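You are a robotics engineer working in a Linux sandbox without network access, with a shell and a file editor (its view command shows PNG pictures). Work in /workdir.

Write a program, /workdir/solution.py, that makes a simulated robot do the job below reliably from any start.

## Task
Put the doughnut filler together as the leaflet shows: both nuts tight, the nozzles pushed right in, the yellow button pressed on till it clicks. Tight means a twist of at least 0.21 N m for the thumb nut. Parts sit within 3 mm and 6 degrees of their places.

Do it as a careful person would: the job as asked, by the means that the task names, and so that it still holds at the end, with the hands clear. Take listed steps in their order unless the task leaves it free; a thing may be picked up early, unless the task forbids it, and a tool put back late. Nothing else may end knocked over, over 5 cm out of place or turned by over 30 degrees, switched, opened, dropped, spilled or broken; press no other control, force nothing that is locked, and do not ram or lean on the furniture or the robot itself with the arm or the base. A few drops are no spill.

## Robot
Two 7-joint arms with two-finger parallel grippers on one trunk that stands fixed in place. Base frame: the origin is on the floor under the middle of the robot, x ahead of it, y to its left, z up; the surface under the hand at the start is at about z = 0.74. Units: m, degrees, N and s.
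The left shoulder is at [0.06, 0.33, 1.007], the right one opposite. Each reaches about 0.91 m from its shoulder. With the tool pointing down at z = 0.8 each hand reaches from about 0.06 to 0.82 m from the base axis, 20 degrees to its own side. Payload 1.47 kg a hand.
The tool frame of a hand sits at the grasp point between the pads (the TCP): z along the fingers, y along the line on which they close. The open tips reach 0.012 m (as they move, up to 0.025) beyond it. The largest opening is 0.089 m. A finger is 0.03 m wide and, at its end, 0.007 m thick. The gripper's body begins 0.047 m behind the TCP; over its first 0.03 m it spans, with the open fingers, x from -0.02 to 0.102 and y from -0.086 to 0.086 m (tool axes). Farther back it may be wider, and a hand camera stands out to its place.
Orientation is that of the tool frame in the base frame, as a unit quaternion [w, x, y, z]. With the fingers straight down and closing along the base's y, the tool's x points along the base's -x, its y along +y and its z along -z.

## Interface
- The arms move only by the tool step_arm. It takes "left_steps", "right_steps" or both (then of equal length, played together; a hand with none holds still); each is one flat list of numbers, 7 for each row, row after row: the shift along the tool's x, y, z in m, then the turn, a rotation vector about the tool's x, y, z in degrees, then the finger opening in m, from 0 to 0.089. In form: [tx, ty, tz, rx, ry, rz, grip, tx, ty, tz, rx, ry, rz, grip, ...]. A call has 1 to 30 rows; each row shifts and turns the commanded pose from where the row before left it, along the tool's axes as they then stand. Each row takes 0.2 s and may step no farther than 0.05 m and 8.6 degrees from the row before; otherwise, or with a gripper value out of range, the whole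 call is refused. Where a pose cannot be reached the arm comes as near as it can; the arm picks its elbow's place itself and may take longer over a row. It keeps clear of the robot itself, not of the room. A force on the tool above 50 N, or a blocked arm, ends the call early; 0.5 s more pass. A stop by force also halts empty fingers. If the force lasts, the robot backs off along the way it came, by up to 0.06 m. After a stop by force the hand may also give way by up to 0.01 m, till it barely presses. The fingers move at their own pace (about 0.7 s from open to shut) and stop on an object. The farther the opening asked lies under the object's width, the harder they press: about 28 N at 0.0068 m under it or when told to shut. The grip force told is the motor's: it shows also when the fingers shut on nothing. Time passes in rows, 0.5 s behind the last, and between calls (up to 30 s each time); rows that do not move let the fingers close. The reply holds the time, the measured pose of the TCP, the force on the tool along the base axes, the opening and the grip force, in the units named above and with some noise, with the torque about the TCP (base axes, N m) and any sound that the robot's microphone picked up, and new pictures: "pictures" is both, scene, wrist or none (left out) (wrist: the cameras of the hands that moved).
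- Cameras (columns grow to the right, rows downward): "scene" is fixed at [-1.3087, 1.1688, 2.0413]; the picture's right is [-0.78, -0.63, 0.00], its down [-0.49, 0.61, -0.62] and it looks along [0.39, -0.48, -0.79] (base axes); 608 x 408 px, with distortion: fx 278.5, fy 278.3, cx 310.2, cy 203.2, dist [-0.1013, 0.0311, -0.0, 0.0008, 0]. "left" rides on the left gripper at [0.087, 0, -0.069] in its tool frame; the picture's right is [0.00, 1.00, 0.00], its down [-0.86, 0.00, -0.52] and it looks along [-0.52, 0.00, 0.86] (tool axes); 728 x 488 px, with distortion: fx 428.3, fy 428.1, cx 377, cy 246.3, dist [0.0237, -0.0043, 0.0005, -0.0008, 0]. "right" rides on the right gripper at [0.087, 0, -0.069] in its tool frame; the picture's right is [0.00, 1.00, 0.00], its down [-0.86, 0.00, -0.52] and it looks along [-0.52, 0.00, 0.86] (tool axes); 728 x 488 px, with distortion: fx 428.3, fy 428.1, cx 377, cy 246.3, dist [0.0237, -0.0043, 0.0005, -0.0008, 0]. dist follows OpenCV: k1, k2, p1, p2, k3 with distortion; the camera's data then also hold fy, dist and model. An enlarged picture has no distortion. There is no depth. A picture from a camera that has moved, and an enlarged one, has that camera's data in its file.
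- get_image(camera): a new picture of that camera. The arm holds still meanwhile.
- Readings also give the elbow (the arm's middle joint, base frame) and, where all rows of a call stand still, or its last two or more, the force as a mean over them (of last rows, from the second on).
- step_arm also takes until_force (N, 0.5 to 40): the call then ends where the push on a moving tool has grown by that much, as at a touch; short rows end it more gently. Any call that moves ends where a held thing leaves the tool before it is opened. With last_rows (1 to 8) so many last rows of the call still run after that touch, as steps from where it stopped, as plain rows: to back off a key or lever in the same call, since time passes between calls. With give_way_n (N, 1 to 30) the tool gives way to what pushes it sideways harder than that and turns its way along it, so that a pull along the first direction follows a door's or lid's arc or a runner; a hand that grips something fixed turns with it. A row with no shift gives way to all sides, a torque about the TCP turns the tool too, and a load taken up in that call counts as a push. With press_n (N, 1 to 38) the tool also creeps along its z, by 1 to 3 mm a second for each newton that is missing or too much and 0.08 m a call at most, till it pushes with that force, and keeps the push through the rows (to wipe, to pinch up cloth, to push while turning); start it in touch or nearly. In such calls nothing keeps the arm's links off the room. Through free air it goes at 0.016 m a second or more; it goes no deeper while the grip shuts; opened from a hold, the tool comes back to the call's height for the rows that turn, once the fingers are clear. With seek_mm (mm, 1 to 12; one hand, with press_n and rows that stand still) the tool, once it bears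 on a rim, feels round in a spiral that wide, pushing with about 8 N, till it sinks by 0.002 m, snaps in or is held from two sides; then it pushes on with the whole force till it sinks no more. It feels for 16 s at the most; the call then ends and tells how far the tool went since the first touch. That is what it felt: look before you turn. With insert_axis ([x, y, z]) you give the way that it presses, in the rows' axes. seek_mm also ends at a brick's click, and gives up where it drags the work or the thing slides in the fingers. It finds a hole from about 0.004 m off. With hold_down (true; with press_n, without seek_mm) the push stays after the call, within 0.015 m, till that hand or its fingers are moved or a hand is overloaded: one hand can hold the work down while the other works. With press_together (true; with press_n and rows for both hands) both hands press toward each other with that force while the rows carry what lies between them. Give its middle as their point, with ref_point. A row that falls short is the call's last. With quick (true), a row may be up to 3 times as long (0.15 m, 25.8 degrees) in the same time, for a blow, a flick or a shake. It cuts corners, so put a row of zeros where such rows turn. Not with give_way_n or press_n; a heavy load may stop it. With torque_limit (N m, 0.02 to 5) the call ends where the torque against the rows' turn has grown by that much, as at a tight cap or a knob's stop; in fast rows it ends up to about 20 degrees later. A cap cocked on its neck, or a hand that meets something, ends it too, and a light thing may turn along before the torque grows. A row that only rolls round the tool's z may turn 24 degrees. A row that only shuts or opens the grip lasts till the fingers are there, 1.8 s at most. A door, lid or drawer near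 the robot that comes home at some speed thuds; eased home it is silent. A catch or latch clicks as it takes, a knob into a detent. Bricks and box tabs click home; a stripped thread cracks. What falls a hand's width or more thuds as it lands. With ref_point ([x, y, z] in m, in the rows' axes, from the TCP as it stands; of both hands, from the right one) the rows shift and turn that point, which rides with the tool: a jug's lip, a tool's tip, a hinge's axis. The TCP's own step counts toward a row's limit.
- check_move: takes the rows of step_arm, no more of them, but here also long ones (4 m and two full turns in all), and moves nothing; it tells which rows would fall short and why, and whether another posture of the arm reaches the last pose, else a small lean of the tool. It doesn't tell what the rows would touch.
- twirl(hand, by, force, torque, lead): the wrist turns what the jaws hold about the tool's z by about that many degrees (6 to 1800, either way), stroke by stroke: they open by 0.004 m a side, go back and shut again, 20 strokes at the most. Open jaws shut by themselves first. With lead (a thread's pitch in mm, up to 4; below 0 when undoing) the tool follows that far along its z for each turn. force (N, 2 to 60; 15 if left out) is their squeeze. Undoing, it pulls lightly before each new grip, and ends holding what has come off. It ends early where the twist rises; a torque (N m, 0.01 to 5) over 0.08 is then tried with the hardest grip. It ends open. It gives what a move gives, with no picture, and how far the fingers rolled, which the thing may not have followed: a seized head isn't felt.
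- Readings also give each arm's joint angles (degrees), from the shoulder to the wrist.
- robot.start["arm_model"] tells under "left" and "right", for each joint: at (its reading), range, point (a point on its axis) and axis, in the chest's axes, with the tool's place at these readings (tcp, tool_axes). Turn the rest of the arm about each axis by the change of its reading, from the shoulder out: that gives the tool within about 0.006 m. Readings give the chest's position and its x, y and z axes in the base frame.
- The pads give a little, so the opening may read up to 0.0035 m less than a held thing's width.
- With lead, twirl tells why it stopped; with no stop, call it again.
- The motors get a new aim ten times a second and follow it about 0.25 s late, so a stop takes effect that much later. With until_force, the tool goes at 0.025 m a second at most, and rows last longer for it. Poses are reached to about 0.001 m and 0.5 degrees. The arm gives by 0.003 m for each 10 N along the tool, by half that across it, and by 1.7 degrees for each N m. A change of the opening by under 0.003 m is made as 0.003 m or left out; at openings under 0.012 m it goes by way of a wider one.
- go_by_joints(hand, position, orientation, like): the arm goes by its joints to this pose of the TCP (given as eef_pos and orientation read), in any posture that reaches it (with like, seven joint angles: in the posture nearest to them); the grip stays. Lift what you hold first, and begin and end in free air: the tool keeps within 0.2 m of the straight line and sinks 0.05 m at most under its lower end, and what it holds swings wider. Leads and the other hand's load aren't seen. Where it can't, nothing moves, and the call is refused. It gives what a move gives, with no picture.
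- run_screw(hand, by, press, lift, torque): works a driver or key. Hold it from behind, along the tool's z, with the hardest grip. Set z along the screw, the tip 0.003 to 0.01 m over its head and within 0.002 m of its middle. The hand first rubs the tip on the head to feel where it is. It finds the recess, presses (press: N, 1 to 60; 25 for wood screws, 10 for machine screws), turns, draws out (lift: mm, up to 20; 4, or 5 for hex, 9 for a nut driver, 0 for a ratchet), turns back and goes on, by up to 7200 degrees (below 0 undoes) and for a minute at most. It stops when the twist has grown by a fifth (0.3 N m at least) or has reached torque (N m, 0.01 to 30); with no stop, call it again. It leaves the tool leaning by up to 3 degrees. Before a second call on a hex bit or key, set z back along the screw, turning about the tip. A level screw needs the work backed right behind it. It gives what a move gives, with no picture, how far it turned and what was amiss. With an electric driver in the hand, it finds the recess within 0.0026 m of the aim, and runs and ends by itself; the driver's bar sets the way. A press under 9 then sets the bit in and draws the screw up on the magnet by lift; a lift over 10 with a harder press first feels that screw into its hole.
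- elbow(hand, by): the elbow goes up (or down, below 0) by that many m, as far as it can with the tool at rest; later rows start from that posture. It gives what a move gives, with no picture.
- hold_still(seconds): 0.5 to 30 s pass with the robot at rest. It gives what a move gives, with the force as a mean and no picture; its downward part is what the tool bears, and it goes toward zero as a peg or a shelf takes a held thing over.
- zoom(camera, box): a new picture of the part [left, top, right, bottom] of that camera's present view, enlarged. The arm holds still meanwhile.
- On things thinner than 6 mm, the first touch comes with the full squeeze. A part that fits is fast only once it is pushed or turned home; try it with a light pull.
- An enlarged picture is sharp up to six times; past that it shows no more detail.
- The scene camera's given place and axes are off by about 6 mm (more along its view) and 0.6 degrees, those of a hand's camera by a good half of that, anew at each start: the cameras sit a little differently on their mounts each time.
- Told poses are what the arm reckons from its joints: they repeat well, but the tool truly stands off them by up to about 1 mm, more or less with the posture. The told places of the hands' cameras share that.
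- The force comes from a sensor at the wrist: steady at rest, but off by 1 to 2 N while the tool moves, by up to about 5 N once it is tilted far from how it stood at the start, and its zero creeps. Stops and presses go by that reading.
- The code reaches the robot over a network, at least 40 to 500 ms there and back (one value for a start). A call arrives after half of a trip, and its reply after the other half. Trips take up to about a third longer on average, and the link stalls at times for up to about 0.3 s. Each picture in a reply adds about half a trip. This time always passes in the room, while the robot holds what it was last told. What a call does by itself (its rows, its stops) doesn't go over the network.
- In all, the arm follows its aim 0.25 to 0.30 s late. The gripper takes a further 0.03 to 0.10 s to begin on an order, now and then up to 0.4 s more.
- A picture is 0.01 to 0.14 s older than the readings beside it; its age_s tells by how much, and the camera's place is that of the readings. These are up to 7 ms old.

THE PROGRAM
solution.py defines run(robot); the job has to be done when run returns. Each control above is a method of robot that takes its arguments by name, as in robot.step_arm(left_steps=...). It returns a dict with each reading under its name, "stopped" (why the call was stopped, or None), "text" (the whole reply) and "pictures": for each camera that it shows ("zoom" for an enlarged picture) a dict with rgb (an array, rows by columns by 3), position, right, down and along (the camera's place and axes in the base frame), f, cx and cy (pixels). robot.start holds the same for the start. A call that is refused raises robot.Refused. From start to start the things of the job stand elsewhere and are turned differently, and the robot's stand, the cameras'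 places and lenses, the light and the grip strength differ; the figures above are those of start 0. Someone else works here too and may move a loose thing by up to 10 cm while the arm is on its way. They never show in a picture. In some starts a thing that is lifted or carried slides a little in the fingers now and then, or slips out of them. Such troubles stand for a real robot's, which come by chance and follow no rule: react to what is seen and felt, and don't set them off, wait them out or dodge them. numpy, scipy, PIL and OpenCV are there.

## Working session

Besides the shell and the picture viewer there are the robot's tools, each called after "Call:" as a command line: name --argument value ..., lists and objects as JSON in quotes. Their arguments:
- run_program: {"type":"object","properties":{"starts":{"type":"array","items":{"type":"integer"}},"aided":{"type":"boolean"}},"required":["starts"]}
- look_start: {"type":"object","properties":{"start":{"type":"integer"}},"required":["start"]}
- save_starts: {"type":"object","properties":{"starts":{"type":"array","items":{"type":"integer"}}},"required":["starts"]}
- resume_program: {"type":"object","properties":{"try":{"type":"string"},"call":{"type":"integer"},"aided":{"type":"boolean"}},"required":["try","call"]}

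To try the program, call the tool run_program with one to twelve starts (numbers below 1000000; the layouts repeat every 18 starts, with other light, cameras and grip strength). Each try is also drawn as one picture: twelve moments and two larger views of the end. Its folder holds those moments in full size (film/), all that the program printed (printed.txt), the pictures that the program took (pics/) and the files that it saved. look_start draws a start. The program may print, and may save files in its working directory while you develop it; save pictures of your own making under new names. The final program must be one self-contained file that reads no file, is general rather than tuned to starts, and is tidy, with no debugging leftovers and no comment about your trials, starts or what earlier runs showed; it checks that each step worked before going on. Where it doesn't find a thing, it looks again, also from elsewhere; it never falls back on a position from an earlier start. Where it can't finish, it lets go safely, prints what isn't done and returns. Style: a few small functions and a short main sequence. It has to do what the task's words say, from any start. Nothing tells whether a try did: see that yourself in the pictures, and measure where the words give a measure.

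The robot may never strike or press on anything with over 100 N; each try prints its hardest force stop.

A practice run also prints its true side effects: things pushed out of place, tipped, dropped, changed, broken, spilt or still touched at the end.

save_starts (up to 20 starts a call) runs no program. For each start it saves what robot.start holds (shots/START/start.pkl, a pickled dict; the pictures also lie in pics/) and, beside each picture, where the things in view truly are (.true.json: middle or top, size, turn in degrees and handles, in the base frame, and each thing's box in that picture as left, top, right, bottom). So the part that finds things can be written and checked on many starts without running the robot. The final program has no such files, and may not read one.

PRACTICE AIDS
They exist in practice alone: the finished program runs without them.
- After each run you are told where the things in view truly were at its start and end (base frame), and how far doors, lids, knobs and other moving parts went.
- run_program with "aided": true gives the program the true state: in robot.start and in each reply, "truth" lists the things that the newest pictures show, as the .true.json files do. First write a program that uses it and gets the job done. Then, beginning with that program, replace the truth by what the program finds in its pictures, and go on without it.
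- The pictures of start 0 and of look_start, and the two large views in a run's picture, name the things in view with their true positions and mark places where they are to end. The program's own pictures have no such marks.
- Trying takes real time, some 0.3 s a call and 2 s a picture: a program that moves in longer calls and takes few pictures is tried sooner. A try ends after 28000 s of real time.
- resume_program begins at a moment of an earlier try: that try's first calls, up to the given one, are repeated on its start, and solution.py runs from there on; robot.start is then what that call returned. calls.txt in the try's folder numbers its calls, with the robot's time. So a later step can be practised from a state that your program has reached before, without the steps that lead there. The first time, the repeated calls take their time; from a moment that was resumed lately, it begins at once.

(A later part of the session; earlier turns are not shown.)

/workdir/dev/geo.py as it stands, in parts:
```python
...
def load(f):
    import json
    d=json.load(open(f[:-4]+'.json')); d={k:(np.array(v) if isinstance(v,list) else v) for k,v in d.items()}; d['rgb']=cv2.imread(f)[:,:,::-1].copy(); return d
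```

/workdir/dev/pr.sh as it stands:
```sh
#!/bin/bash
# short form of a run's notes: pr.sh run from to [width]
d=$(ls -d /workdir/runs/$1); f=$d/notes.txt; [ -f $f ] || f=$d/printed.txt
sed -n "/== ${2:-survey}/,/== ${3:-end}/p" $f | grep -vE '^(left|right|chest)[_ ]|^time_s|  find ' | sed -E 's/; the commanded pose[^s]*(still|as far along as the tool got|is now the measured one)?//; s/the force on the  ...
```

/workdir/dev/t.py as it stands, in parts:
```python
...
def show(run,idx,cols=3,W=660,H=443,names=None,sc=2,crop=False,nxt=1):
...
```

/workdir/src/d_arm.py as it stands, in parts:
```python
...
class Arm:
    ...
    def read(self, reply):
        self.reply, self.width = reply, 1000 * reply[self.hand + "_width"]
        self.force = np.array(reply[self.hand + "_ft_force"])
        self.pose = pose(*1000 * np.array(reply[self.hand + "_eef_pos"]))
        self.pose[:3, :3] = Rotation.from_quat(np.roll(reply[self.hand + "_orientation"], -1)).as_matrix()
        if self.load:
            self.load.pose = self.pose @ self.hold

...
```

```bash
cd /workdir; dev/pr.sh 029_start204 gasket end 200 | grep -v peck
```

```text
[104 269s] == gasket 12:57:59 cpu 49
[108 277s] pick gasket right lean 0 view 31 q 0.87 moved [-0.02 0.93 0. 0.02 0. 0. ]
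[111 282s] gripped 52.2 27.8 force [ 0.4 -0.1 0.1] off [-0.11 0.23 0.11 0.02 0.07 -0.09]
[112 284s] held view 32 q 0.75 side [-0. 0.08 -0. 0. 0. 0. ] seen [ 0.53 0. -0.45 -0. -0.02 -0. ]
[113 286s] lifted 52.2 force [ 0.3 0.1 -0.8]
[115 291s] SETBACK the gasket slipped out of the fingers [367.28 75.54 791.8 12.87 -0.05 0.19]
[126 319s] FIND gasket 0.84 round [367.28 75.53] at [366.33 85.94 771.25] [ 3.06 -5.83 8.7 ]
[130 350s] pick gasket right lean 11 view 36 q 0.91 moved [ 0.05 -0.35 0.05 0. 0. 0. ]
[133 354s] gripped 44.0 0.7 force [-0.4 0.2 5. ] off [ 0.44 -1.4 -2.99 -0.3 0.13 0.01]
[133 354s] SETBACK the gasket is not between the fingers [366.53 85.83 769.77 3.06 -5.83 8.7 ]
[144 383s] FIND gasket 0.83 round [366.4 85.59] at [366.84 84.21 771.44] [ 2.95 -5.73 8.78]
[148 397s] pick gasket right lean 10 view 40 q 0.85 moved [-0.41 -0.75 0.16 0.06 0.01 0.01]
[151 402s] gripped 44.0 0.0 force [ 0. -0.9 3.7] off [-0.85 0.9 -2.53 0.21 -0.16 -0.02]
[151 402s] SETBACK the gasket is not between the fingers [366.61 83.66 769.96 3.01 -5.73 8.78]
[162 429s] FIND gasket 0.83 round [366.47 83.43] at [366.8 84.08 771.1 ] [ 2.92 -5.68 8.64]
[165 437s] pick gasket left lean 10 view 44 q 0.92 moved [-0.08 -0.18 0.04 -0.01 -0. -0. ]
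[168 442s] gripped 44.0 1.0 force [0. 0.2 5.3] off [-0.88 -0.75 -2.61 -0.14 -0.16 0.28]
[168 442s] SETBACK the gasket is not between the fingers [366.86 84.13 769.62 2.91 -5.68 8.64]
[178 466s] FIND gasket 0.87 round [366.73 83.9 ] at [367.74 82.02 769.59] [ 1.81 -8.75 1.33]
[182 480s] pick gasket right lean 9 view 48 q 0.76 moved [ 0.3 -0.27 -0.04 0.01 0. 0. ]
[185 486s] gripped 52.5 27.3 force [0.3 1.1 2.4] off [ 0.56 -1.21 -1.93 -0.02 -0.01 0.14]
[186 487s] held view 49 q 0.82 side [ 0. -1.29 0. -0.96 0. -0. ] seen [-0.51 -0.01 0.71 -0.04 -0.12 0.03]
[187 489s] lifted 52.5 force [ 0.3 0.3 -0.6]
[190 499s] carried [ 92. 100. 100. 150. 163. 169. 156. 156. 166. 166. 165. 164. 172.] off 0.3 [ 29.8 -14.5 4.5 141.7 1. 52.8 -150.4]
[191 500s] machine view [50] q 0.72 moved [-0.11 0.24 -0.99 0.1 ]
[191 500s] hold view 50 q 0.62 0.74 slid 0.4 [ 0.23 -0.02 0.04 -0.01 0.1 0. ]
[193 505s] lowered True short 9.6 off [-0.1 0.37 -0. 0.26 -0.21 0.21] [0.3 0. 0.2] [-0.04, 0.11, 0.02] 
[194 510s] sought True short -1.7 off [ 1.5 -0.92 0. -0.42 0. -0.37] [ 0.3 -0.2 0.3] [-0.02, 0.12, 0.02] 
[197 514s] machine view [51] q 0.62 moved [ 0.57 0.3 0.75 -0.09]
[197 514s] placed view [51] q 0.86 misfit [ 0.63 -0.08 0.31]
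[197 514s] == plate 13:02:48 cpu 85
[201 526s] pick plate right lean 0 view 52 q 0.70 moved [-0.01 0.71 0. 0.16 0. 0. ]
[204 532s] gripped 55.9 28.0 force [ 0.6 0.1 -0.3] off [-0.13 -0.23 0.01 0.15 -0.16 0.02]
[205 533s] held view 53 q 0.68 side [-0. -0.11 -0. 0.09 0. 0. ] seen [ 0.44 0.01 -0.55 -0.03 -0.03 0.08]
[206 535s] lifted 55.9 force [ 0.3 -0.4 -2.6]
[209 547s] carried [ 81. 66. 66. 66. 66. 66. 83. 90. 140. 147. 162. 162. 161. 161. 161.] off 1.0 [ 12.7 -10.4 19.3 137.8 4.4 51.9 -156. ]
[210 548s] machine view [54] q 0.75 moved [-0.12 0.45 0.04 -0.03]
[210 548s] hold view 54 q 0.45 0.55 slid 0.7 [ 0.46 -0.14 0.19 0.1 0.12 0.1 ]
[212 553s] lowered False short -0.3 off [-0.66 0.13 0. -0.01 0.05 -0.01] [ 0.3 -0.1 0. ] [-0.07, 0.06, 0.02] 
[215 557s] machine view [55] q 0.61 moved [ 0.25 -0.29 -0.19 0.01]
[215 557s] placed view [55] q 0.72 misfit [0.73 0.66 0.12]
[215 557s] == nut 1 13:03:39 cpu 88
[219 566s] pick nut 1 right lean 0 view 56 q 0.48 moved [ 0.04 -0.17 -0. -0.6 0. -0. ]
[222 571s] gripped 28.1 25.2 force [-0.1 -0.3 -0.6] off [ 0.28 -0. 0.15 -0.05 0.01 0.11]
[223 572s] held view 57 q 0.34 side [-0. -0.21 -0. -0.07 -0. 0. ] seen [ 0.04 0.03 0.17 -0.01 -1.79 -0.02]
[224 574s] lifted 28.1 force [-0.2 -0.6 -1.1]
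[226 579s] carried [ 84. 75. 116. 167. 181.] off 0.6 [ 12.7 1.5 15.4 121.2 -0.6 57.5 68.3]
[227 580s] machine view [58] q 0.65 moved [ 0.05 -0.37 0.99 -0.04]
[227 580s] hold view 58 q 0.29 0.34 slid 1.3 [-0.48 -0.02 -0.42 0. 2.25 0.07]
[229 585s] lowered True short 0.3 off [-0.04 -0.15 0. -0.34 0.1 -0.08] [ 0.2 -0.4 -0.4] [0.06, 0.01, 0.0] 
[230 635s] twirled fingers rolled: 720.0 | strokes: 5 at [ 0.1 -0.3 -2.3] 41.4 [ 0.1 -0.4 -0.8]
[232 686s] twirled fingers rolled: 720.0 | strokes: 5 at [ 0.3 -0.1 -3.6] 42.2 [-0.3 -0.3 -0.7]
[234 738s] twirled fingers rolled: 720.0 | strokes: 5 at [-0.2 0.2 -5.1] 42.2 [ 0. -0.4 -0.9]
[236 751s] twirled fingers rolled: 1.0 | strokes: 2 | stopped: the twist at the wrist rose to the torque asked for at [-0.4 0.3 -5.1] 42.2 [ 0.2 -0.7 -0.6]
[238 754s] machine view [59] q 0.66 moved [-0.03 0.27 -0.05 -0.08]
[238 754s] placed view [59] q 0.54 misfit [ 0.46 -0.74 1.05]
[238 754s] == nut 2 13:11:37 cpu 90
[242 761s] pick nut 2 right lean 0 view 60 q 0.63 moved [-0.74 0.06 -0. -0.06 0. -0. ]
[245 767s] gripped 28.9 27.1 force [-0.3 0.1 -0.7] off [-0.27 -0.61 0.45 0.15 -0.13 -0.22]
[246 768s] held view 61 q 0.42 side [-0. -0.51 -0. -0.06 -0. 0. ] seen [-0.07 0. 0.09 -0. -0.77 0.01]
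[247 770s] lifted 28.9 force [ 0.2 -0.2 -1.2]
[249 778s] carried [ 89. 79. 79. 79. 79. 83. 117. 170. 184. 184.] off 0.3 [ 40.4 -26.4 -1.6 147.3 -0.6 58.8 -85.4]
[250 779s] machine view [62] q 0.59 moved [ 0.33 -0.11 -0.42 0.06]
[250 779s] hold view 62 q 0.20 0.54 slid 1.4 [ 0.47 -0.19 -0.16 -0. 1.23 -0.05]
[252 783s] lowered True short 0.2 off [-0.49 0.39 0. 0.16 -0.22 -0.09] [ 0.4 -1.3 -0.7] [0.18, 0.08, 0.0] 
[253 824s] twirled fingers rolled: 720.0 | strokes: 5 at [-0.7 1.1 -1.5] 42.9 [ 0. -0.4 -0.7]
[255 875s] twirled fingers rolled: 720.0 | strokes: 6 at [-0.4 1. -4.2] 42.5 [-0.2 0.2 -1.3]
[257 926s] twirled fingers rolled: 720.0 | strokes: 6 at [ 0. 0.4 -6.6] 42.9 [-0.2 -0.2 -0.1]
[259 940s] twirled fingers rolled: 10.0 | strokes: 2 | stopped: the twist at the wrist rose to the torque asked for at [-0.3 0.5 -8. ] 43.7 [-0.5 -0.2 -0.7]
[261 943s] machine view [63] q 0.57 moved [-0.15 -0.34 -0.13 -0.07]
[261 943s] placed view [63] q 0.59 misfit [ 0.4 -0.33 0.49]
[261 943s] == nozzle 1 13:18:00 cpu 93
[266 960s] pick nozzle 1 left lean 0 view 64 q 0.58 moved [-0. 1.57 -0.4 0. -0. 0.1 ]
[269 965s] gripped 16.299999999999997 17.8 force [-1.2 0.3 0.2] off [0.24 0.03 0.2 0.06 0.09 0.07]
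[270 966s] held view 65 q 0.43 side [-0. 0.24 -0. -0.1 -0. -0. ] seen [-0.37 -0.02 0.5 0.02 0.65 0.01]
[271 968s] lifted 16.299999999999997 force [ 0.1 0.2 -0.4]
[273 975s] carried [87. 81. 81. 62. 62. 62. 68. 88. 97. 97.] off 0.3 [ 8.3 20.7 38.5 118.6 -17.8 46.2 -28. ]
[274 976s] machine view [66] q 0.44 moved [-0.49 -0.08 0.01 0. ]
[274 976s] host q nan moved [ 0. 0. 0. -0.]
[274 976s] hold view 66 q 0.36 0.44 slid 1.9 [ 0.41 -0.09 -0.98 0.14 -1.02 0.03]
[276 981s] lowered False short -0.5 off [-0. -0.26 0.7 -0.03 -0.08 0.09] [ 0.1 1.6 -0.4] [0.01, 0.01, -0.01] 
[277 984s] pushed 10 [ 1.28 -0.5 0.53] [-1.8 10.5 1.8]
[279 987s] go: off by 3.8
[281 990s] machine view [67] q 0.44 moved [0.74 0.3 0.52 0.07]
[281 990s] placed view [67] q 0.41 misfit [ 0.83 -0.16 3.22]
[281 990s] == nozzle 2 13:19:04 cpu 95
[285 999s] pick nozzle 2 left lean 0 view 68 q 0.46 moved [-0. 1.44 -0.4 -0. -0. -0. ]
[288 1004s] gripped 16.299999999999997 18.0 force [-0.2 0.3 0.4] off [ 0.21 -0.02 0.1 -0. -0.16 0.02]
[289 1005s] held view 69 q 0.36 side [ 0. -0.12 -0. 0.27 0. 0. ] seen [-0.65 -0. 0.58 -0.04 0.38 -0. ]
[290 1006s] lifted 16.299999999999997 force [ 0.2 0.2 -0.3]
[292 1014s] carried [ 87. 81. 62. 66. 70. 70. 69. 116. 119. 150.] off 0.6 [ 14.3 6.3 37.6 124.3 -5.3 51.2 -29.8]
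[293 1015s] machine view [70] q 0.42 moved [-0.34 -0.45 -0.8 -0.23]
[293 1015s] host q nan moved [-0. 0. 0. 0.]
[293 1015s] hold view 70 q 0.21 0.49 slid 0.9 [-0.1 0.29 -0.62 -0.28 0.39 -0.1 ]
[295 1018s] machine view [70, 71] q 0.41 moved [-0.05 0.02 0.08 -0.03]
[295 1018s] host q nan moved [ 0. 0. 0. -0.]
[295 1018s] hold view 71 q 0.28 0.44 slid 0.5 [-0.02 0.28 -0.26 -0.17 0.24 -0.09]
[297 1024s] lowered False short -0.6 off [ 0. -0.48 1. -0.11 -0.08 0.07] [1. 3. 0.9] [0.02, -0.04, -0.01] 
[298 1027s] pushed 10 [ 1.64 -0.58 0.66] [-0.5 10.5 2.6]
[300 1030s] go: off by 4.0
[302 1032s] machine view [72] q 0.42 moved [0.28 0.57 0.49 0.12]
[302 1032s] placed view [72] q 0.41 misfit [ 0.75 -0.54 2.91]
[302 1032s] == plunger 13:20:20 cpu 98
[307 1043s] pick plunger right lean 0 view 73 q 0.70 moved [ 0.34 0.28 -0. -0. -0. 0. ]
[310 1048s] gripped 15.2 19.3 force [-0.4 0.1 0. ] off [ 0.04 -0.16 -0.32 0.06 0.22 -0.13]
[311 1049s] held view 74 q 0.42 side [-0. -0.13 -0. -0.11 -0. -0. ] seen [-1.07 -0.05 0.78 -0. -0.4 -0.19]
[312 1051s] lifted 15.2 force [-0.2 0. -1. ]
[314 1054s] SETBACK the plunger slipped out of the fingers [ 430.32 -364.96 804.6 -108.64 -0.15 0.04]
[333 1111s] FIND plunger 0.39 round [ 430.33 -364.83] at [ 422.64 -340.04 769.6 ] [-165.4 0. 90. ]
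[349 1180s] FIND plunger 0.39 round [ 348.61 -298.81] at [ 422.3 -340.15 769.6 ] [-165.16 0. 90. ]
[365 1250s] FIND plunger 0.38 round [ 547.1 -310.5] at [ 422.57 -340.22 769.6 ] [-165.21 -0. 90. ]
[381 1321s] FIND plunger 0.39 round [ 335.57 -497.48] at [ 422.34 -340.27 769.6 ] [-165.41 0. 90. ]
[388 1357s] FIND plunger 0.10 round [ 535.07 -530.32] at [ 661.89 -404.66 787.99] [ 17.06 -28.15 13.09]
[404 1422s] FIND plunger 0.36 round [ 361.65 -100.13] at [170.62 54.16 747.6 ] [-0.09 0. 90. ]
[411 1469s] FIND plunger 0.21 round [ 725.73 -321.02] at [ 618.73 -328.22 778.6 ] [174.64 -0. 90. ]
[428 1555s] FIND plunger 0.76 round [559.12 -90.67] at [714.59 11.35 747.6 ] [-176.57 0. 90. ]
[428 1555s] drag left [ 704.5 6.91 781.02 -93.75 -20.7 -139.11] [-56.38 -20.52 0. ]
[432 1593s] touched [-0.13 -0.74 -6.89 -0.04 0.08 -0.08] [-0.6 0. 0.1]
[433 1596s] dragged [-56.4 -16.01 -16.02] [3.1 1.6 6.4] 
[434 1598s] go: off by 8.0
[443 1619s] FIND plunger 0.67 round [714.59 11.35] at [715.84 11.02 747.6 ] [-176.36 0. 90. ]
[443 1619s] drag left [703.69 16.93 780.72 -25.94 -60. 180. ] [-56.38 -20.52 0. ]
[447 1658s] touched [-1.7 -0.53 -1.11 -0.13 0.11 -0.14] [-0.7 0.3 -0.1]
[448 1662s] dragged [-53.99 -17.83 -16.12] [3.5 2.1 7.2] 
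[449 1663s] go: off by 7.9
[467 1725s] FIND plunger 0.65 round [715.84 11.02] at [718.8 10.56 747.6 ] [-175.86 -0. 90. ]
[467 1725s] SETBACK no hand can get at the plunger [ 722.28 -37.56 747.6 -175.86 -0. 90. ]
[474 1772s] FIND plunger 0.54 round [718.8 10.56] at [718.57 10.16 747.6 ] [-175.09 0. 90. ]
[474 1772s] SETBACK no hand can get at the plunger [ 722.69 -37.91 747.6 -175.09 0. 90. ]
[481 1820s] FIND plunger 0.59 round [718.57 10.16] at [718.76 10.28 747.6 ] [-175.85 -0. 90. ]
[481 1820s] SETBACK no hand can get at the plunger [ 722.25 -37.84 747.6 -175.85 -0. 90. ]
[488 1869s] FIND plunger 0.58 round [718.76 10.28] at [718.6 10.28 747.6 ] [-175.41 0. 90. ]
[488 1869s] SETBACK no hand can get at the plunger [ 722.46 -37.82 747.6 -175.41 0. 90. ]
[495 1917s] FIND plunger 0.59 round [718.6 10.28] at [718.21 10.49 747.6 ] [-174.67 0. 90. ]
[495 1917s] drag left [706.06 16.39 780.72 -25.89 -60. 180. ] [-56.38 -20.52 0. ]
[499 1956s] touched [-2.26 0.45 0.72 0.07 0.13 -0.15] [-1.6 -0.3 2.7]
[500 1960s] dragged [-52.66 -19.29 -16.02] [3.4 1.6 6.8] 
[501 1961s] go: off by 7.5
[520 2029s] FIND plunger 0.45 round [718.21 10.49] at [860.34 -29.81 769.53] [-73.93 -0.4 58.85]
[537 2101s] FIND plunger 0.54 round [736.85 -82.16] at [719.95 9.97 747.6 ] [-173.34 -0. 90. ]
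[537 2101s] SETBACK no hand can get at the plunger [ 725.55 -37.95 747.6 -173.34 -0. 90. ]
[537 2101s] == end 13:53:19 cpu 1070
```

```bash
cd /workdir; ls runs/029_start204; ls runs/029_start204/film | tail -5; grep -i -A3 "plunger" runs/029_start204/*.txt | grep -v notes.txt | tail -20 | cut -c1-300; cat src/e_survey.py
```

```text
calls.txt
ckpt.pkl
film
film.png
finds.pkl
log.pkl
notes.txt
pics
printed.txt
solution.py
07_976s.png
08_1229s.png
09_1453s.png
10_1803s.png
11_2101s.png
--
--
--
--
--
--
--
--
--
--
--
--
--
runs/029_start204/printed.txt:plunger: the plunger slipped out of the fingers
runs/029_start204/printed.txt:plunger: no hand can get at the plunger
runs/029_start204/printed.txt:plunger: no hand can get at the plunger
runs/029_start204/printed.txt:plunger: no hand can get at the plunger
runs/029_start204/printed.txt:plunger: no hand can get at the plunger
runs/029_start204/printed.txt:plunger: no hand can get at the plunger
runs/029_start204/printed.txt:Not finished: the plunger could not be dealt with. Still to be fitted: plunger, button, hopper, lid.


# ---------------------------------------------------------------- the worktop

SWING_MARGIN, CARRY_MARGIN = 65, 14
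DOUBTFUL, LIKELY, SURE = 0.33, 0.52, 0.68       # how credible a match in the pictures is
LEANS = [(0, 0), (14, 0), (-14, 0), (28, 0), (-28, 0), (0, 22), (0, -22)]   # how a long part may lie across something


class Bench:
    """The two arms and what is known of the things in front of them."""

    def __init__(self, robot):
        self.arms = [Arm(robot, "left"), Arm(robot, "right")]
        self.parts = make_parts()
        self.boards = make_boards()
        self.machine = [self.parts["base"]]
        self.found = set()                      # what has been searched for and found during this step
        self.tried, self.shunned = [], []       # this step's grips as (arm, tool pose), and those not to be repeated
        self.keep_out = [Body([Cone(85, TABLE, 85, 1100)], pose(*shoulder(arm.side)[:2])) for arm in self.arms]

    def things(self, *without):
        return [b for b in (*self.parts.values(), *self.boards) if b.pose is not None and b not in without]

    def spot(self, share, back):
        """A point of the table, this share of the way from one board to the other and so far behind their middles."""
        return carry((1 - share) * self.boards[0].pose + share * self.boards[1].pose, np.array([0, back, 0]))

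    def arms_near(self, point):
        return sorted(self.arms, key=lambda arm: norm(shoulder(arm.side) - point))

    def ceiling(self, *without):
        return max(body.top() for body in self.things(*without)) if self.things() else TABLE + 150

    def above(self, T, load, hold, margin):
        """T raised till the hand and its load are this much higher than everything on the table."""
        lowest = carry(T, gripper(0).hull)[:, 2].min()
        if load:
            lowest = min(lowest, carry(T @ hold, load.hull)[:, 2].min())
        return shifted(T, [0, 0, max(0, self.ceiling(load) + margin - lowest)])

    def aloft(self, arm, T, load=None, hold=None, margin=SWING_MARGIN):
        """The pose above T, drawn in toward the shoulder as far as needed; None if out of reach."""
        T = self.above(T, load, hold, margin)
        inward = unit((shoulder(arm.side) - T[:3, 3]) * [1, 1, 0])
        for distance in range(0, 200, 25):
            if posture(arm.side, shifted(T, inward * distance))[1] < 3:
                return shifted(T, inward * distance)
        return None

    def rise(self, arm):
        high = self.aloft(arm, arm.aim, arm.load, arm.hold)
        if high is not None and high[2, 3] > arm.aim[2, 3] + 5:
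            arm.go(high, 20 if arm.load else 35)

    def park(self, arm):
        spot = pose(290, 500 * arm.side, 1110, 90 * arm.side) @ DOWN
        if arm.off(spot) > 10:
            self.rise(arm)
            arm.swing(spot)

    def swing_over(self, arm, T):
        """Brings the tool high over T by way of the free air, with the other arm out of the way."""
        self.park(self.arms[arm is self.arms[0]])
        self.rise(arm)
        high = self.aloft(arm, T, arm.load, arm.hold)
        if high is None:
            raise NoWay(f"the {arm.hand} hand cannot get over that place")
        if arm.off(high) > 3:
            arm.swing(high)

    def low_way(self, arm, T):
        """Poses on the straight way to over T that keep the hand and its load just clear of what lies below."""
        ground = relief([(body, body.pose) for body in self.things(arm.load) + self.keep_out])
        ground = np.maximum(cv2.dilate(ground, np.ones((7, 7))), TABLE + BOARD_TOP) + CARRY_MARGIN
        roll = arm.side * (arm.reply[arm.hand + "_joint angles"][6] - posture(arm.side, T)[0][6])
        poses, hand = [arm.aim] + arm.path(T, 18, roll), gripper(arm.grasp.width)
        needs = [U[2, 3] + (ground + relief([(hand, U), (arm.load, U @ arm.hold)], -1)).max() for U in poses]
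        rows = np.arange(len(poses))
        heights = np.max([need - 25 * np.maximum(abs(rows - row) - 1, 0) for row, need in enumerate(needs)], axis=0)
        heights = np.max([heights, arm.aim[2, 3] - 25 * rows, T[2, 3] - 25 * rows[::-1]], axis=0)
        return [shifted(U, (height - U[2, 3]) * UP) for U, height in zip(poses, heights)]

    def carry_over(self, arm, T):
        """Carries the load over T, slowly and low down; by the joints only where that way is out of reach."""
        self.park(self.arms[arm is self.arms[0]])
        if posture(arm.side, T)[1] < np.inf:
            poses = self.low_way(arm, T)
            if all(posture(arm.side, U)[1] < np.inf for U in poses):
                arm.go(poses[0], 15)
                if DROP(arm, poses): return  #DEV
                arm.follow(poses[1:])
                if 8 < arm.off(poses[-1]) < 40:
                    note("  carry short %.1f" % arm.off(poses[-1]), odd(arm))  #DEV
                    arm.follow(arm.path(poses[-1], 10))
                note("  carried", np.array([U[2, 3] - TABLE for U in poses]).round()[::3], "off %.1f" % arm.off(poses[-1]), odd(arm), np.array(arm.reply[arm.hand + "_joint angles"]))  #DEV
                if arm.off(poses[-1]) < 8:
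                    return
        note("  carry by joints")  #DEV
        self.swing_over(arm, T)

    def travel(self, arm, T):
        self.swing_over(arm, T)
        arm.go(T)

    def look_at(self, arm, target, turns, height=1050):
        """Pictures of a spot with the hand turned these ways; ways out of reach are left out."""
        views = []
        for turn in turns:
            T = arm.viewpoint(np.array(target, float), turn * arm.side, max(height, self.ceiling() + 95))
            if T is not None:
                with contextlib.suppress(NoWay):
                    self.swing_over(arm, T)
                    views.append(arm.look())
        return views


def survey(bench):
    """Finds the boards and the base, calibrates the hand cameras on them, and notes the parts' rests."""
    views, boards = {arm: [] for arm in bench.arms}, []
    for x in (540, 720):
        for arm, y in itertools.product(bench.arms, (60, 330, 600)):
            views[arm] += bench.look_at(arm, (x, y * arm.side, TABLE), [-60], 1110)
        boards = blue_boards(sum(views.values(), []))
        if len(boards) == 2:
            break
    else:
        raise Setback("the drying boards were not found")
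    for arm, board in list(zip(bench.arms, boards))[::-1]:
        views[arm] += bench.look_at(arm, board[:3, 3], (-135, -50, 50, 135))
    read_survey(bench, views)


def laden_board(bench, board, rests):
    """A board with its parts on their rests, as one body."""
    solids = board.solids[:1]
    for name, rest in rests.items():
        for solid in map(copy.copy, bench.parts[name].solids):
            solid.at = rest @ solid.at
            solids.append(solid)
    return Body(solids, spacing=6)


def read_survey(bench, views):
    laden = [laden_board(bench, *pair) for pair in zip(bench.boards, RESTS)]
    roughs = blue_boards(sum(views.values(), []))
    for arm, rough in zip(bench.arms, roughs):
        places = [rough @ pose(yaw=half + turn) for half in (0, 180) for turn in (-6, -3, 0, 3, 6)]
        options = [(*scan(body, views[arm][-4:], places, 30, 10)[0], body) for body in laden if body.pose is None]
        _, place, body = max(options, key=lambda option: option[0])
        body.pose = scan(body, views[arm][-4:], [place @ pose(yaw=turn) for turn in range(-2, 3)], 9, 3)[0][1]
        calibrate([body], views[arm])
    base, middle = bench.parts["base"], pose(*(laden[0].pose + laden[1].pose)[:3, 3] / 2)
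    best = clearest(sum(views.values(), []), middle[:3, 3], 3)
    base.pose = scan(base, best, [middle @ pose(yaw=yaw) for yaw in range(0, 360, 5)], 160, 8)[0][1]
    fit([base], best)
    for arm in bench.arms:
        calibrate(laden, views[arm])
    for board, body, rests in zip(bench.boards, laden, RESTS):
        board.pose = body.pose
        for name, rest in rests.items():
            bench.parts[name].pose = body.pose @ rest
    leaflet = laden[0].pose @ pose(20, 200, roll=-25)
    bench.keep_out.append(Body([Box(600, 10, z, z + 31) for z in range(0, 310, 31)], leaflet))


def clearest(views, point, count):
    """The views that show most of the table round a point."""
    around = point + np.array([(x, y, 20) for x in range(-120, 121, 30) for y in range(-120, 121, 30)])
    return sorted(views, key=lambda view: -view.pick(view.open, view.project(around)).mean())[:count]


def lies(part, spot, tilt, step, lean=np.eye(4)):
    """The poses in which a part can rest on a level spot with this tilt, `step` degrees apart."""
    rest = lean @ pose(roll=tilt)
    turns = [0] if part.ways > 2 and abs(rest[2, 2]) > 0.999 else range(0, 360, step)
    rest = shifted(rest, -np.r_[carry(rest, part.middle)[:2], carry(rest, part.hull)[:, 2].min()])
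    return [pose(*spot, turn) @ rest for turn in turns]


def laid_flat(part, ground):
    """The part's pose on the level ground below it, if it lies nearly like that; else None."""
    under = ground[tuple(cell(carry(part.pose, part.hull)).T[::-1])]
    spot = np.r_[part.centre()[:2], under[np.abs(under - carry(part.pose, part.hull)[:, 2].min()).argmin()]]
    places = [place for tilt in part.tilts for place in lies(part, spot, tilt, 2)]
    axes = slice(2, 3) if part.ways > 2 else slice(0, 3)
    best = min(places, key=lambda place: norm((place - part.pose)[:3, axes]))
    near = norm((best - part.pose)[:3, axes]) < 0.15 and norm(carry(best, part.middle) - part.centre()) < 10
    return best if near else None


def has_its_hue(part, views):
    """Whether the pictures show the part's colour where it is taken to be."""
    inner = carry(part.pose, part.middle + 0.8 * (part.hull - part.middle))
    seen = np.concatenate([hues(view.pick(view.rgb, view.project(inner))) for view in views])
    return part.hue is None or np.mean(np.abs(seen - part.hue) < 20) > 0.2


def settle(part, place, views, others, ground):
    """Fits a part from a rough pose; returns how credible the outcome is, from 0 to about 1, and the pose."""
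    def credit(slack):
        quality = np.nan_to_num(fit([part], views, slack, others))
        FEAT.append((quality, likeness(part, views, part.pose, part.pose[None], 1.5)[0], clearance(part, part.pose, others), slack[2] == 0, has_its_hue(part, views), part.pose))  #DEV
        return (quality + likeness(part, views, part.pose, part.pose[None], 1.5)[0]) / 2 * has_its_hue(part, views)

    part.pose = place
    fit([part], views, LOOSE / 2, others)
    found = [(credit(LOOSE / 4) * (clearance(part, part.pose, others) < 4), part.pose)]
    part.pose = laid_flat(part, ground)
    if part.pose is not None:
        found.append((credit(FLAT / 2) + 0.1, part.pose))
    return max(found, key=lambda item: item[0])


def pick_out(bench, part, views, spot):
    """Searches the pictures for a part round a spot; returns the best match's credibility and pose."""
    last, others = part.pose, bench.things(part, *(bench.machine if part in bench.machine else ()))
    ground = np.maximum(relief([(body, body.pose) for body in others]), TABLE)
    ground = cv2.morphologyEx(ground, cv2.MORPH_OPEN, np.ones((4, 4)))
    seats = [seat_of(bench, step) for step in STEPS if step.part == part.name]
    rests = [board.pose @ rests[part.name] for board, rests in zip(bench.boards, RESTS) if part.name in rests]
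    found = [settle(part, place, views, others, ground) for place in [last, *seats, *rests]]
    note("  find known", part.name, [v.index for v in views], np.array([f[0] for f in found]))  #DEV
    FEAT.append(None)  #DEV
    if max(credit for credit, _ in found) < SURE:
        for view in views:
            view.ignore(others, bench.keep_out[2:])
        leans = LEANS if 40 < part.radius < 120 else LEANS[:1]
        places = [place for tilt, lean in itertools.product(part.tilts, leans)
                  for place in lies(part, spot, tilt, 8 if part.radius > 60 else 12, pose(0, 0, 0, 0, *lean))]
        guesses = scan(part, views, places, 140, 7 if part.radius < 60 else 10, ground)
        guesses = sorted((climb(part, views, place) for place in spread_out(part, guesses, 30)), key=lambda item: -item[0])
        for place in spread_out(part, guesses, 6):
            credit, settled = settle(part, place, views, others, ground)
            found.append((credit + np.clip(0.04 * (2 + clearance(part, settled, others)), -0.2, 0), settled))
            note("  find", "%.2f %.2f" % ([s for s, p in guesses if p is place][0], found[-1][0]), carry(settled, part.middle), desc(settled)[3:], "%.1f" % clearance(part, settled, others))  #DEV
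    part.pose = last
    return max(found, key=lambda item: item[0])


def spread_out(part, ranked, count):
    """The first poses of a ranked list, with no more than a sixth of them at any one spot."""
    chosen = []
    for _, place in ranked:
        if sum(norm((carry(place, part.middle) - carry(other, part.middle))[:2]) < 15 for other in chosen) <= count // 6:
            chosen.append(place)
        if len(chosen) == count:
            break
    return chosen


def search_spot(bench, part, spot, turns):
    spot = np.r_[spot[:2], TABLE + BOARD_TOP]
    arm = bench.arms_near(spot)[0]
    if not arm.load:
        arm.grip(WIDE)
    views = bench.look_at(arm, spot, turns, 1000)
    FINDS.append(dict(part=part.name, views=[v.index for v in views], spot=spot, last=part.pose))  #DEV
    return pick_out(bench, part, views, spot) if views else (0, part.pose)


def find(bench, part):
    """Looks for a part round the spot where it was last, and then all over the table."""
    last, matches = part.pose, []
    spots = [bench.spot(share, back) for share in np.linspace(-0.2, 1.2, 5) for back in (-100, 100, 280)]
    for spot in [part.centre()] + sorted(spots, key=lambda spot: norm(spot - part.centre())):
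        part.pose = last
        credit, part.pose = search_spot(bench, part, spot, (-90, 0, 90))
        if credit > DOUBTFUL and (credit < LIKELY or norm((part.centre() - spot)[:2]) > 70):
            credit, part.pose = search_spot(bench, part, part.centre(), (-135, -45, 45, 135))
        note("  FIND", part.name, "%.2f" % credit, "round", spot[:2], "at", part.centre(), desc(part.pose)[3:])  #DEV
        matches.append((credit, part.pose))
        if credit > LIKELY - 0.02 * len(matches):
            break
    credit, part.pose = max(matches, key=lambda match: match[0])
    if credit < DOUBTFUL:
        part.pose = last
        raise Setback(f"the {part.name} was not found")
    bench.found.add(part)
    for rider in bench.machine[1:] if part is bench.machine[0] else ():
        rider.pose = part.pose @ inv(last) @ rider.pose
```

View /workdir/runs/029_start204/film.png

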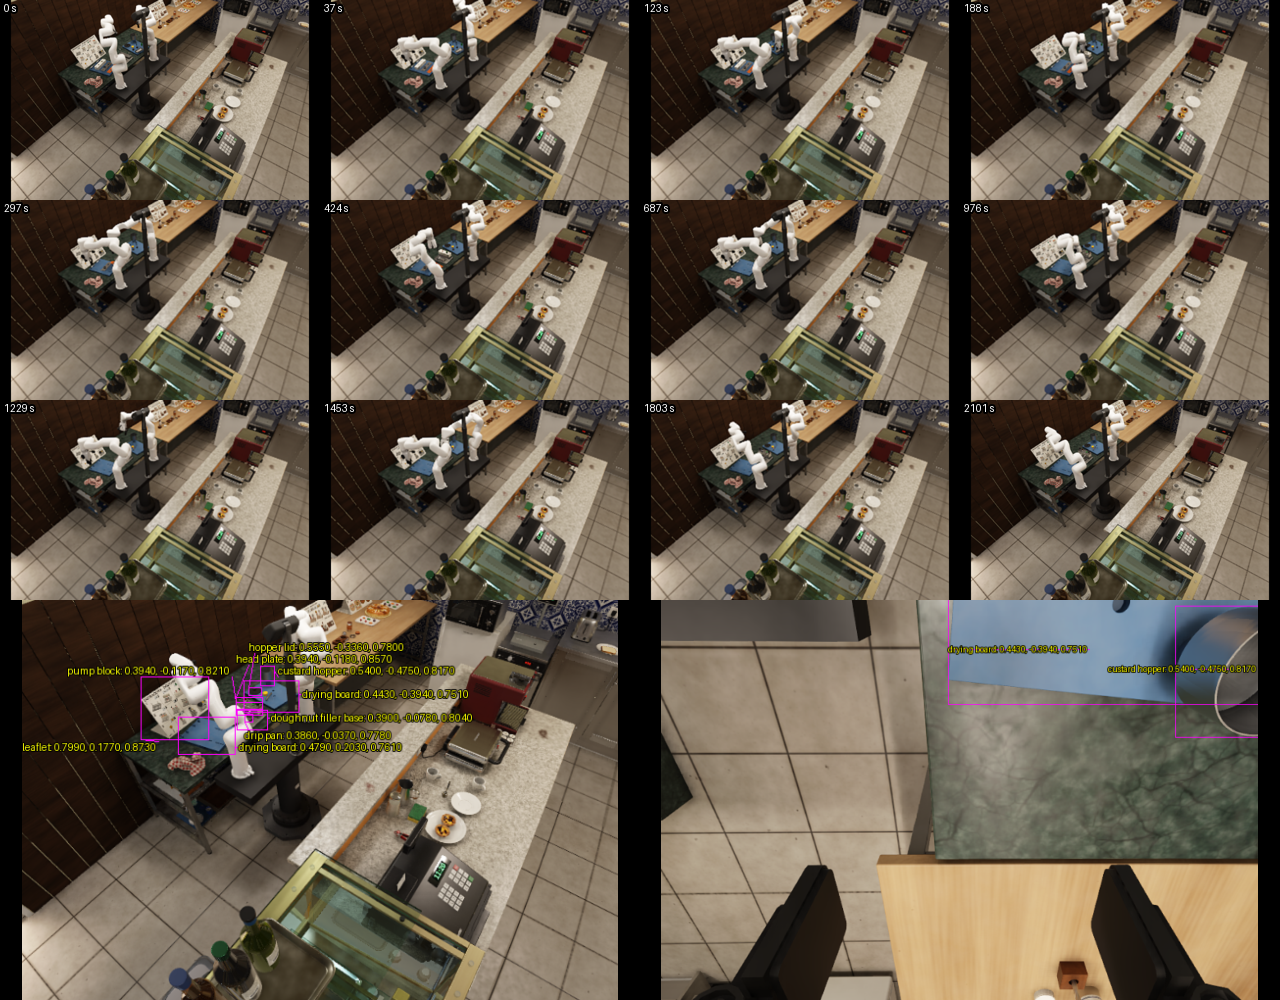

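```bash
cd /workdir; export OMP_NUM_THREADS=1; cat > /tmp/q.py <<'E'
exec(open('/workdir/dev/t.py').read())
F=pickle.load(open('/workdir/runs/029_start204/finds.pkl','rb'))
for f in F: print(f['part'],f['views'],f['spot'])
E
python3 /tmp/q.py; grep -n "plunger" runs/029_start204/calls.txt | head; sed -n 312,316p runs/029_start204/calls.txt | cut -c1-400
```

```text
gasket [33, 34, 35] [367.28  75.53 762.  ]
gasket [37, 38, 39] [366.4   85.59 762.  ]
gasket [41, 42, 43] [366.47  83.43 762.  ]
gasket [45, 46, 47] [366.73  83.9  762.  ]
plunger [75, 76, 77] [ 430.33 -364.83  762.  ]
plunger [78, 79, 80, 81] [ 423.11 -340.23  762.  ]
plunger [82, 83, 84] [ 348.61 -298.81  762.  ]
plunger [85, 86, 87, 88] [ 419.77 -340.52  762.  ]
plunger [89, 90, 91] [ 547.1 -310.5  762. ]
plunger [92, 93, 94, 95] [ 422.04 -340.71  762.  ]
plunger [96, 97, 98] [ 335.57 -497.48  762.  ]
plunger [99, 100, 101, 102] [ 422.96 -352.85  762.  ]
plunger [103, 104, 105] [ 535.07 -530.32  762.  ]
plunger [106, 107, 108] [ 361.65 -100.13  762.  ]
plunger [109, 110, 111, 112] [228.58  -6.63 762.  ]
plunger [113, 114, 115] [ 725.73 -321.02  762.  ]
plunger [116, 117, 118] [559.12 -90.67 762.  ]
plunger [119, 120, 121, 122] [714.22  10.8  762.  ]
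plunger [123, 124, 125] [714.59  11.35 762.  ]
plunger [126, 127, 128] [715.84  11.02 762.  ]
plunger [129, 130, 131, 132] [719.03  10.02 762.  ]
plunger [133, 134, 135] [718.8   10.56 762.  ]
plunger [136, 137, 138] [718.57  10.16 762.  ]
plunger [139, 140, 141] [718.76  10.28 762.  ]
plunger [142, 143, 144] [718.6   10.28 762.  ]
plunger [145, 146, 147] [718.21  10.49 762.  ]
plunger [148, 149, 150, 151] [765.31 -23.7  762.  ]
plunger [152, 153, 154] [736.85 -82.16 762.  ]
plunger [155, 156, 157, 158] [721.82   9.04 762.  ]
312 1051.1 s step_arm
313 1052.2 s step_arm
314 1053.9 s step_arm
315 1055.2 s step_arm
316 1056.7 s step_arm
```

```bash
cd /workdir; export OMP_NUM_THREADS=1; cat > /tmp/q.py <<'E'
exec(open('/workdir/dev/t.py').read())
show('029_start204',[74,75,76,77,78,79,80,81,120],3,names=['plunger'],nxt=1)
E
python3 /tmp/q.py
```

```text
(no output)
```

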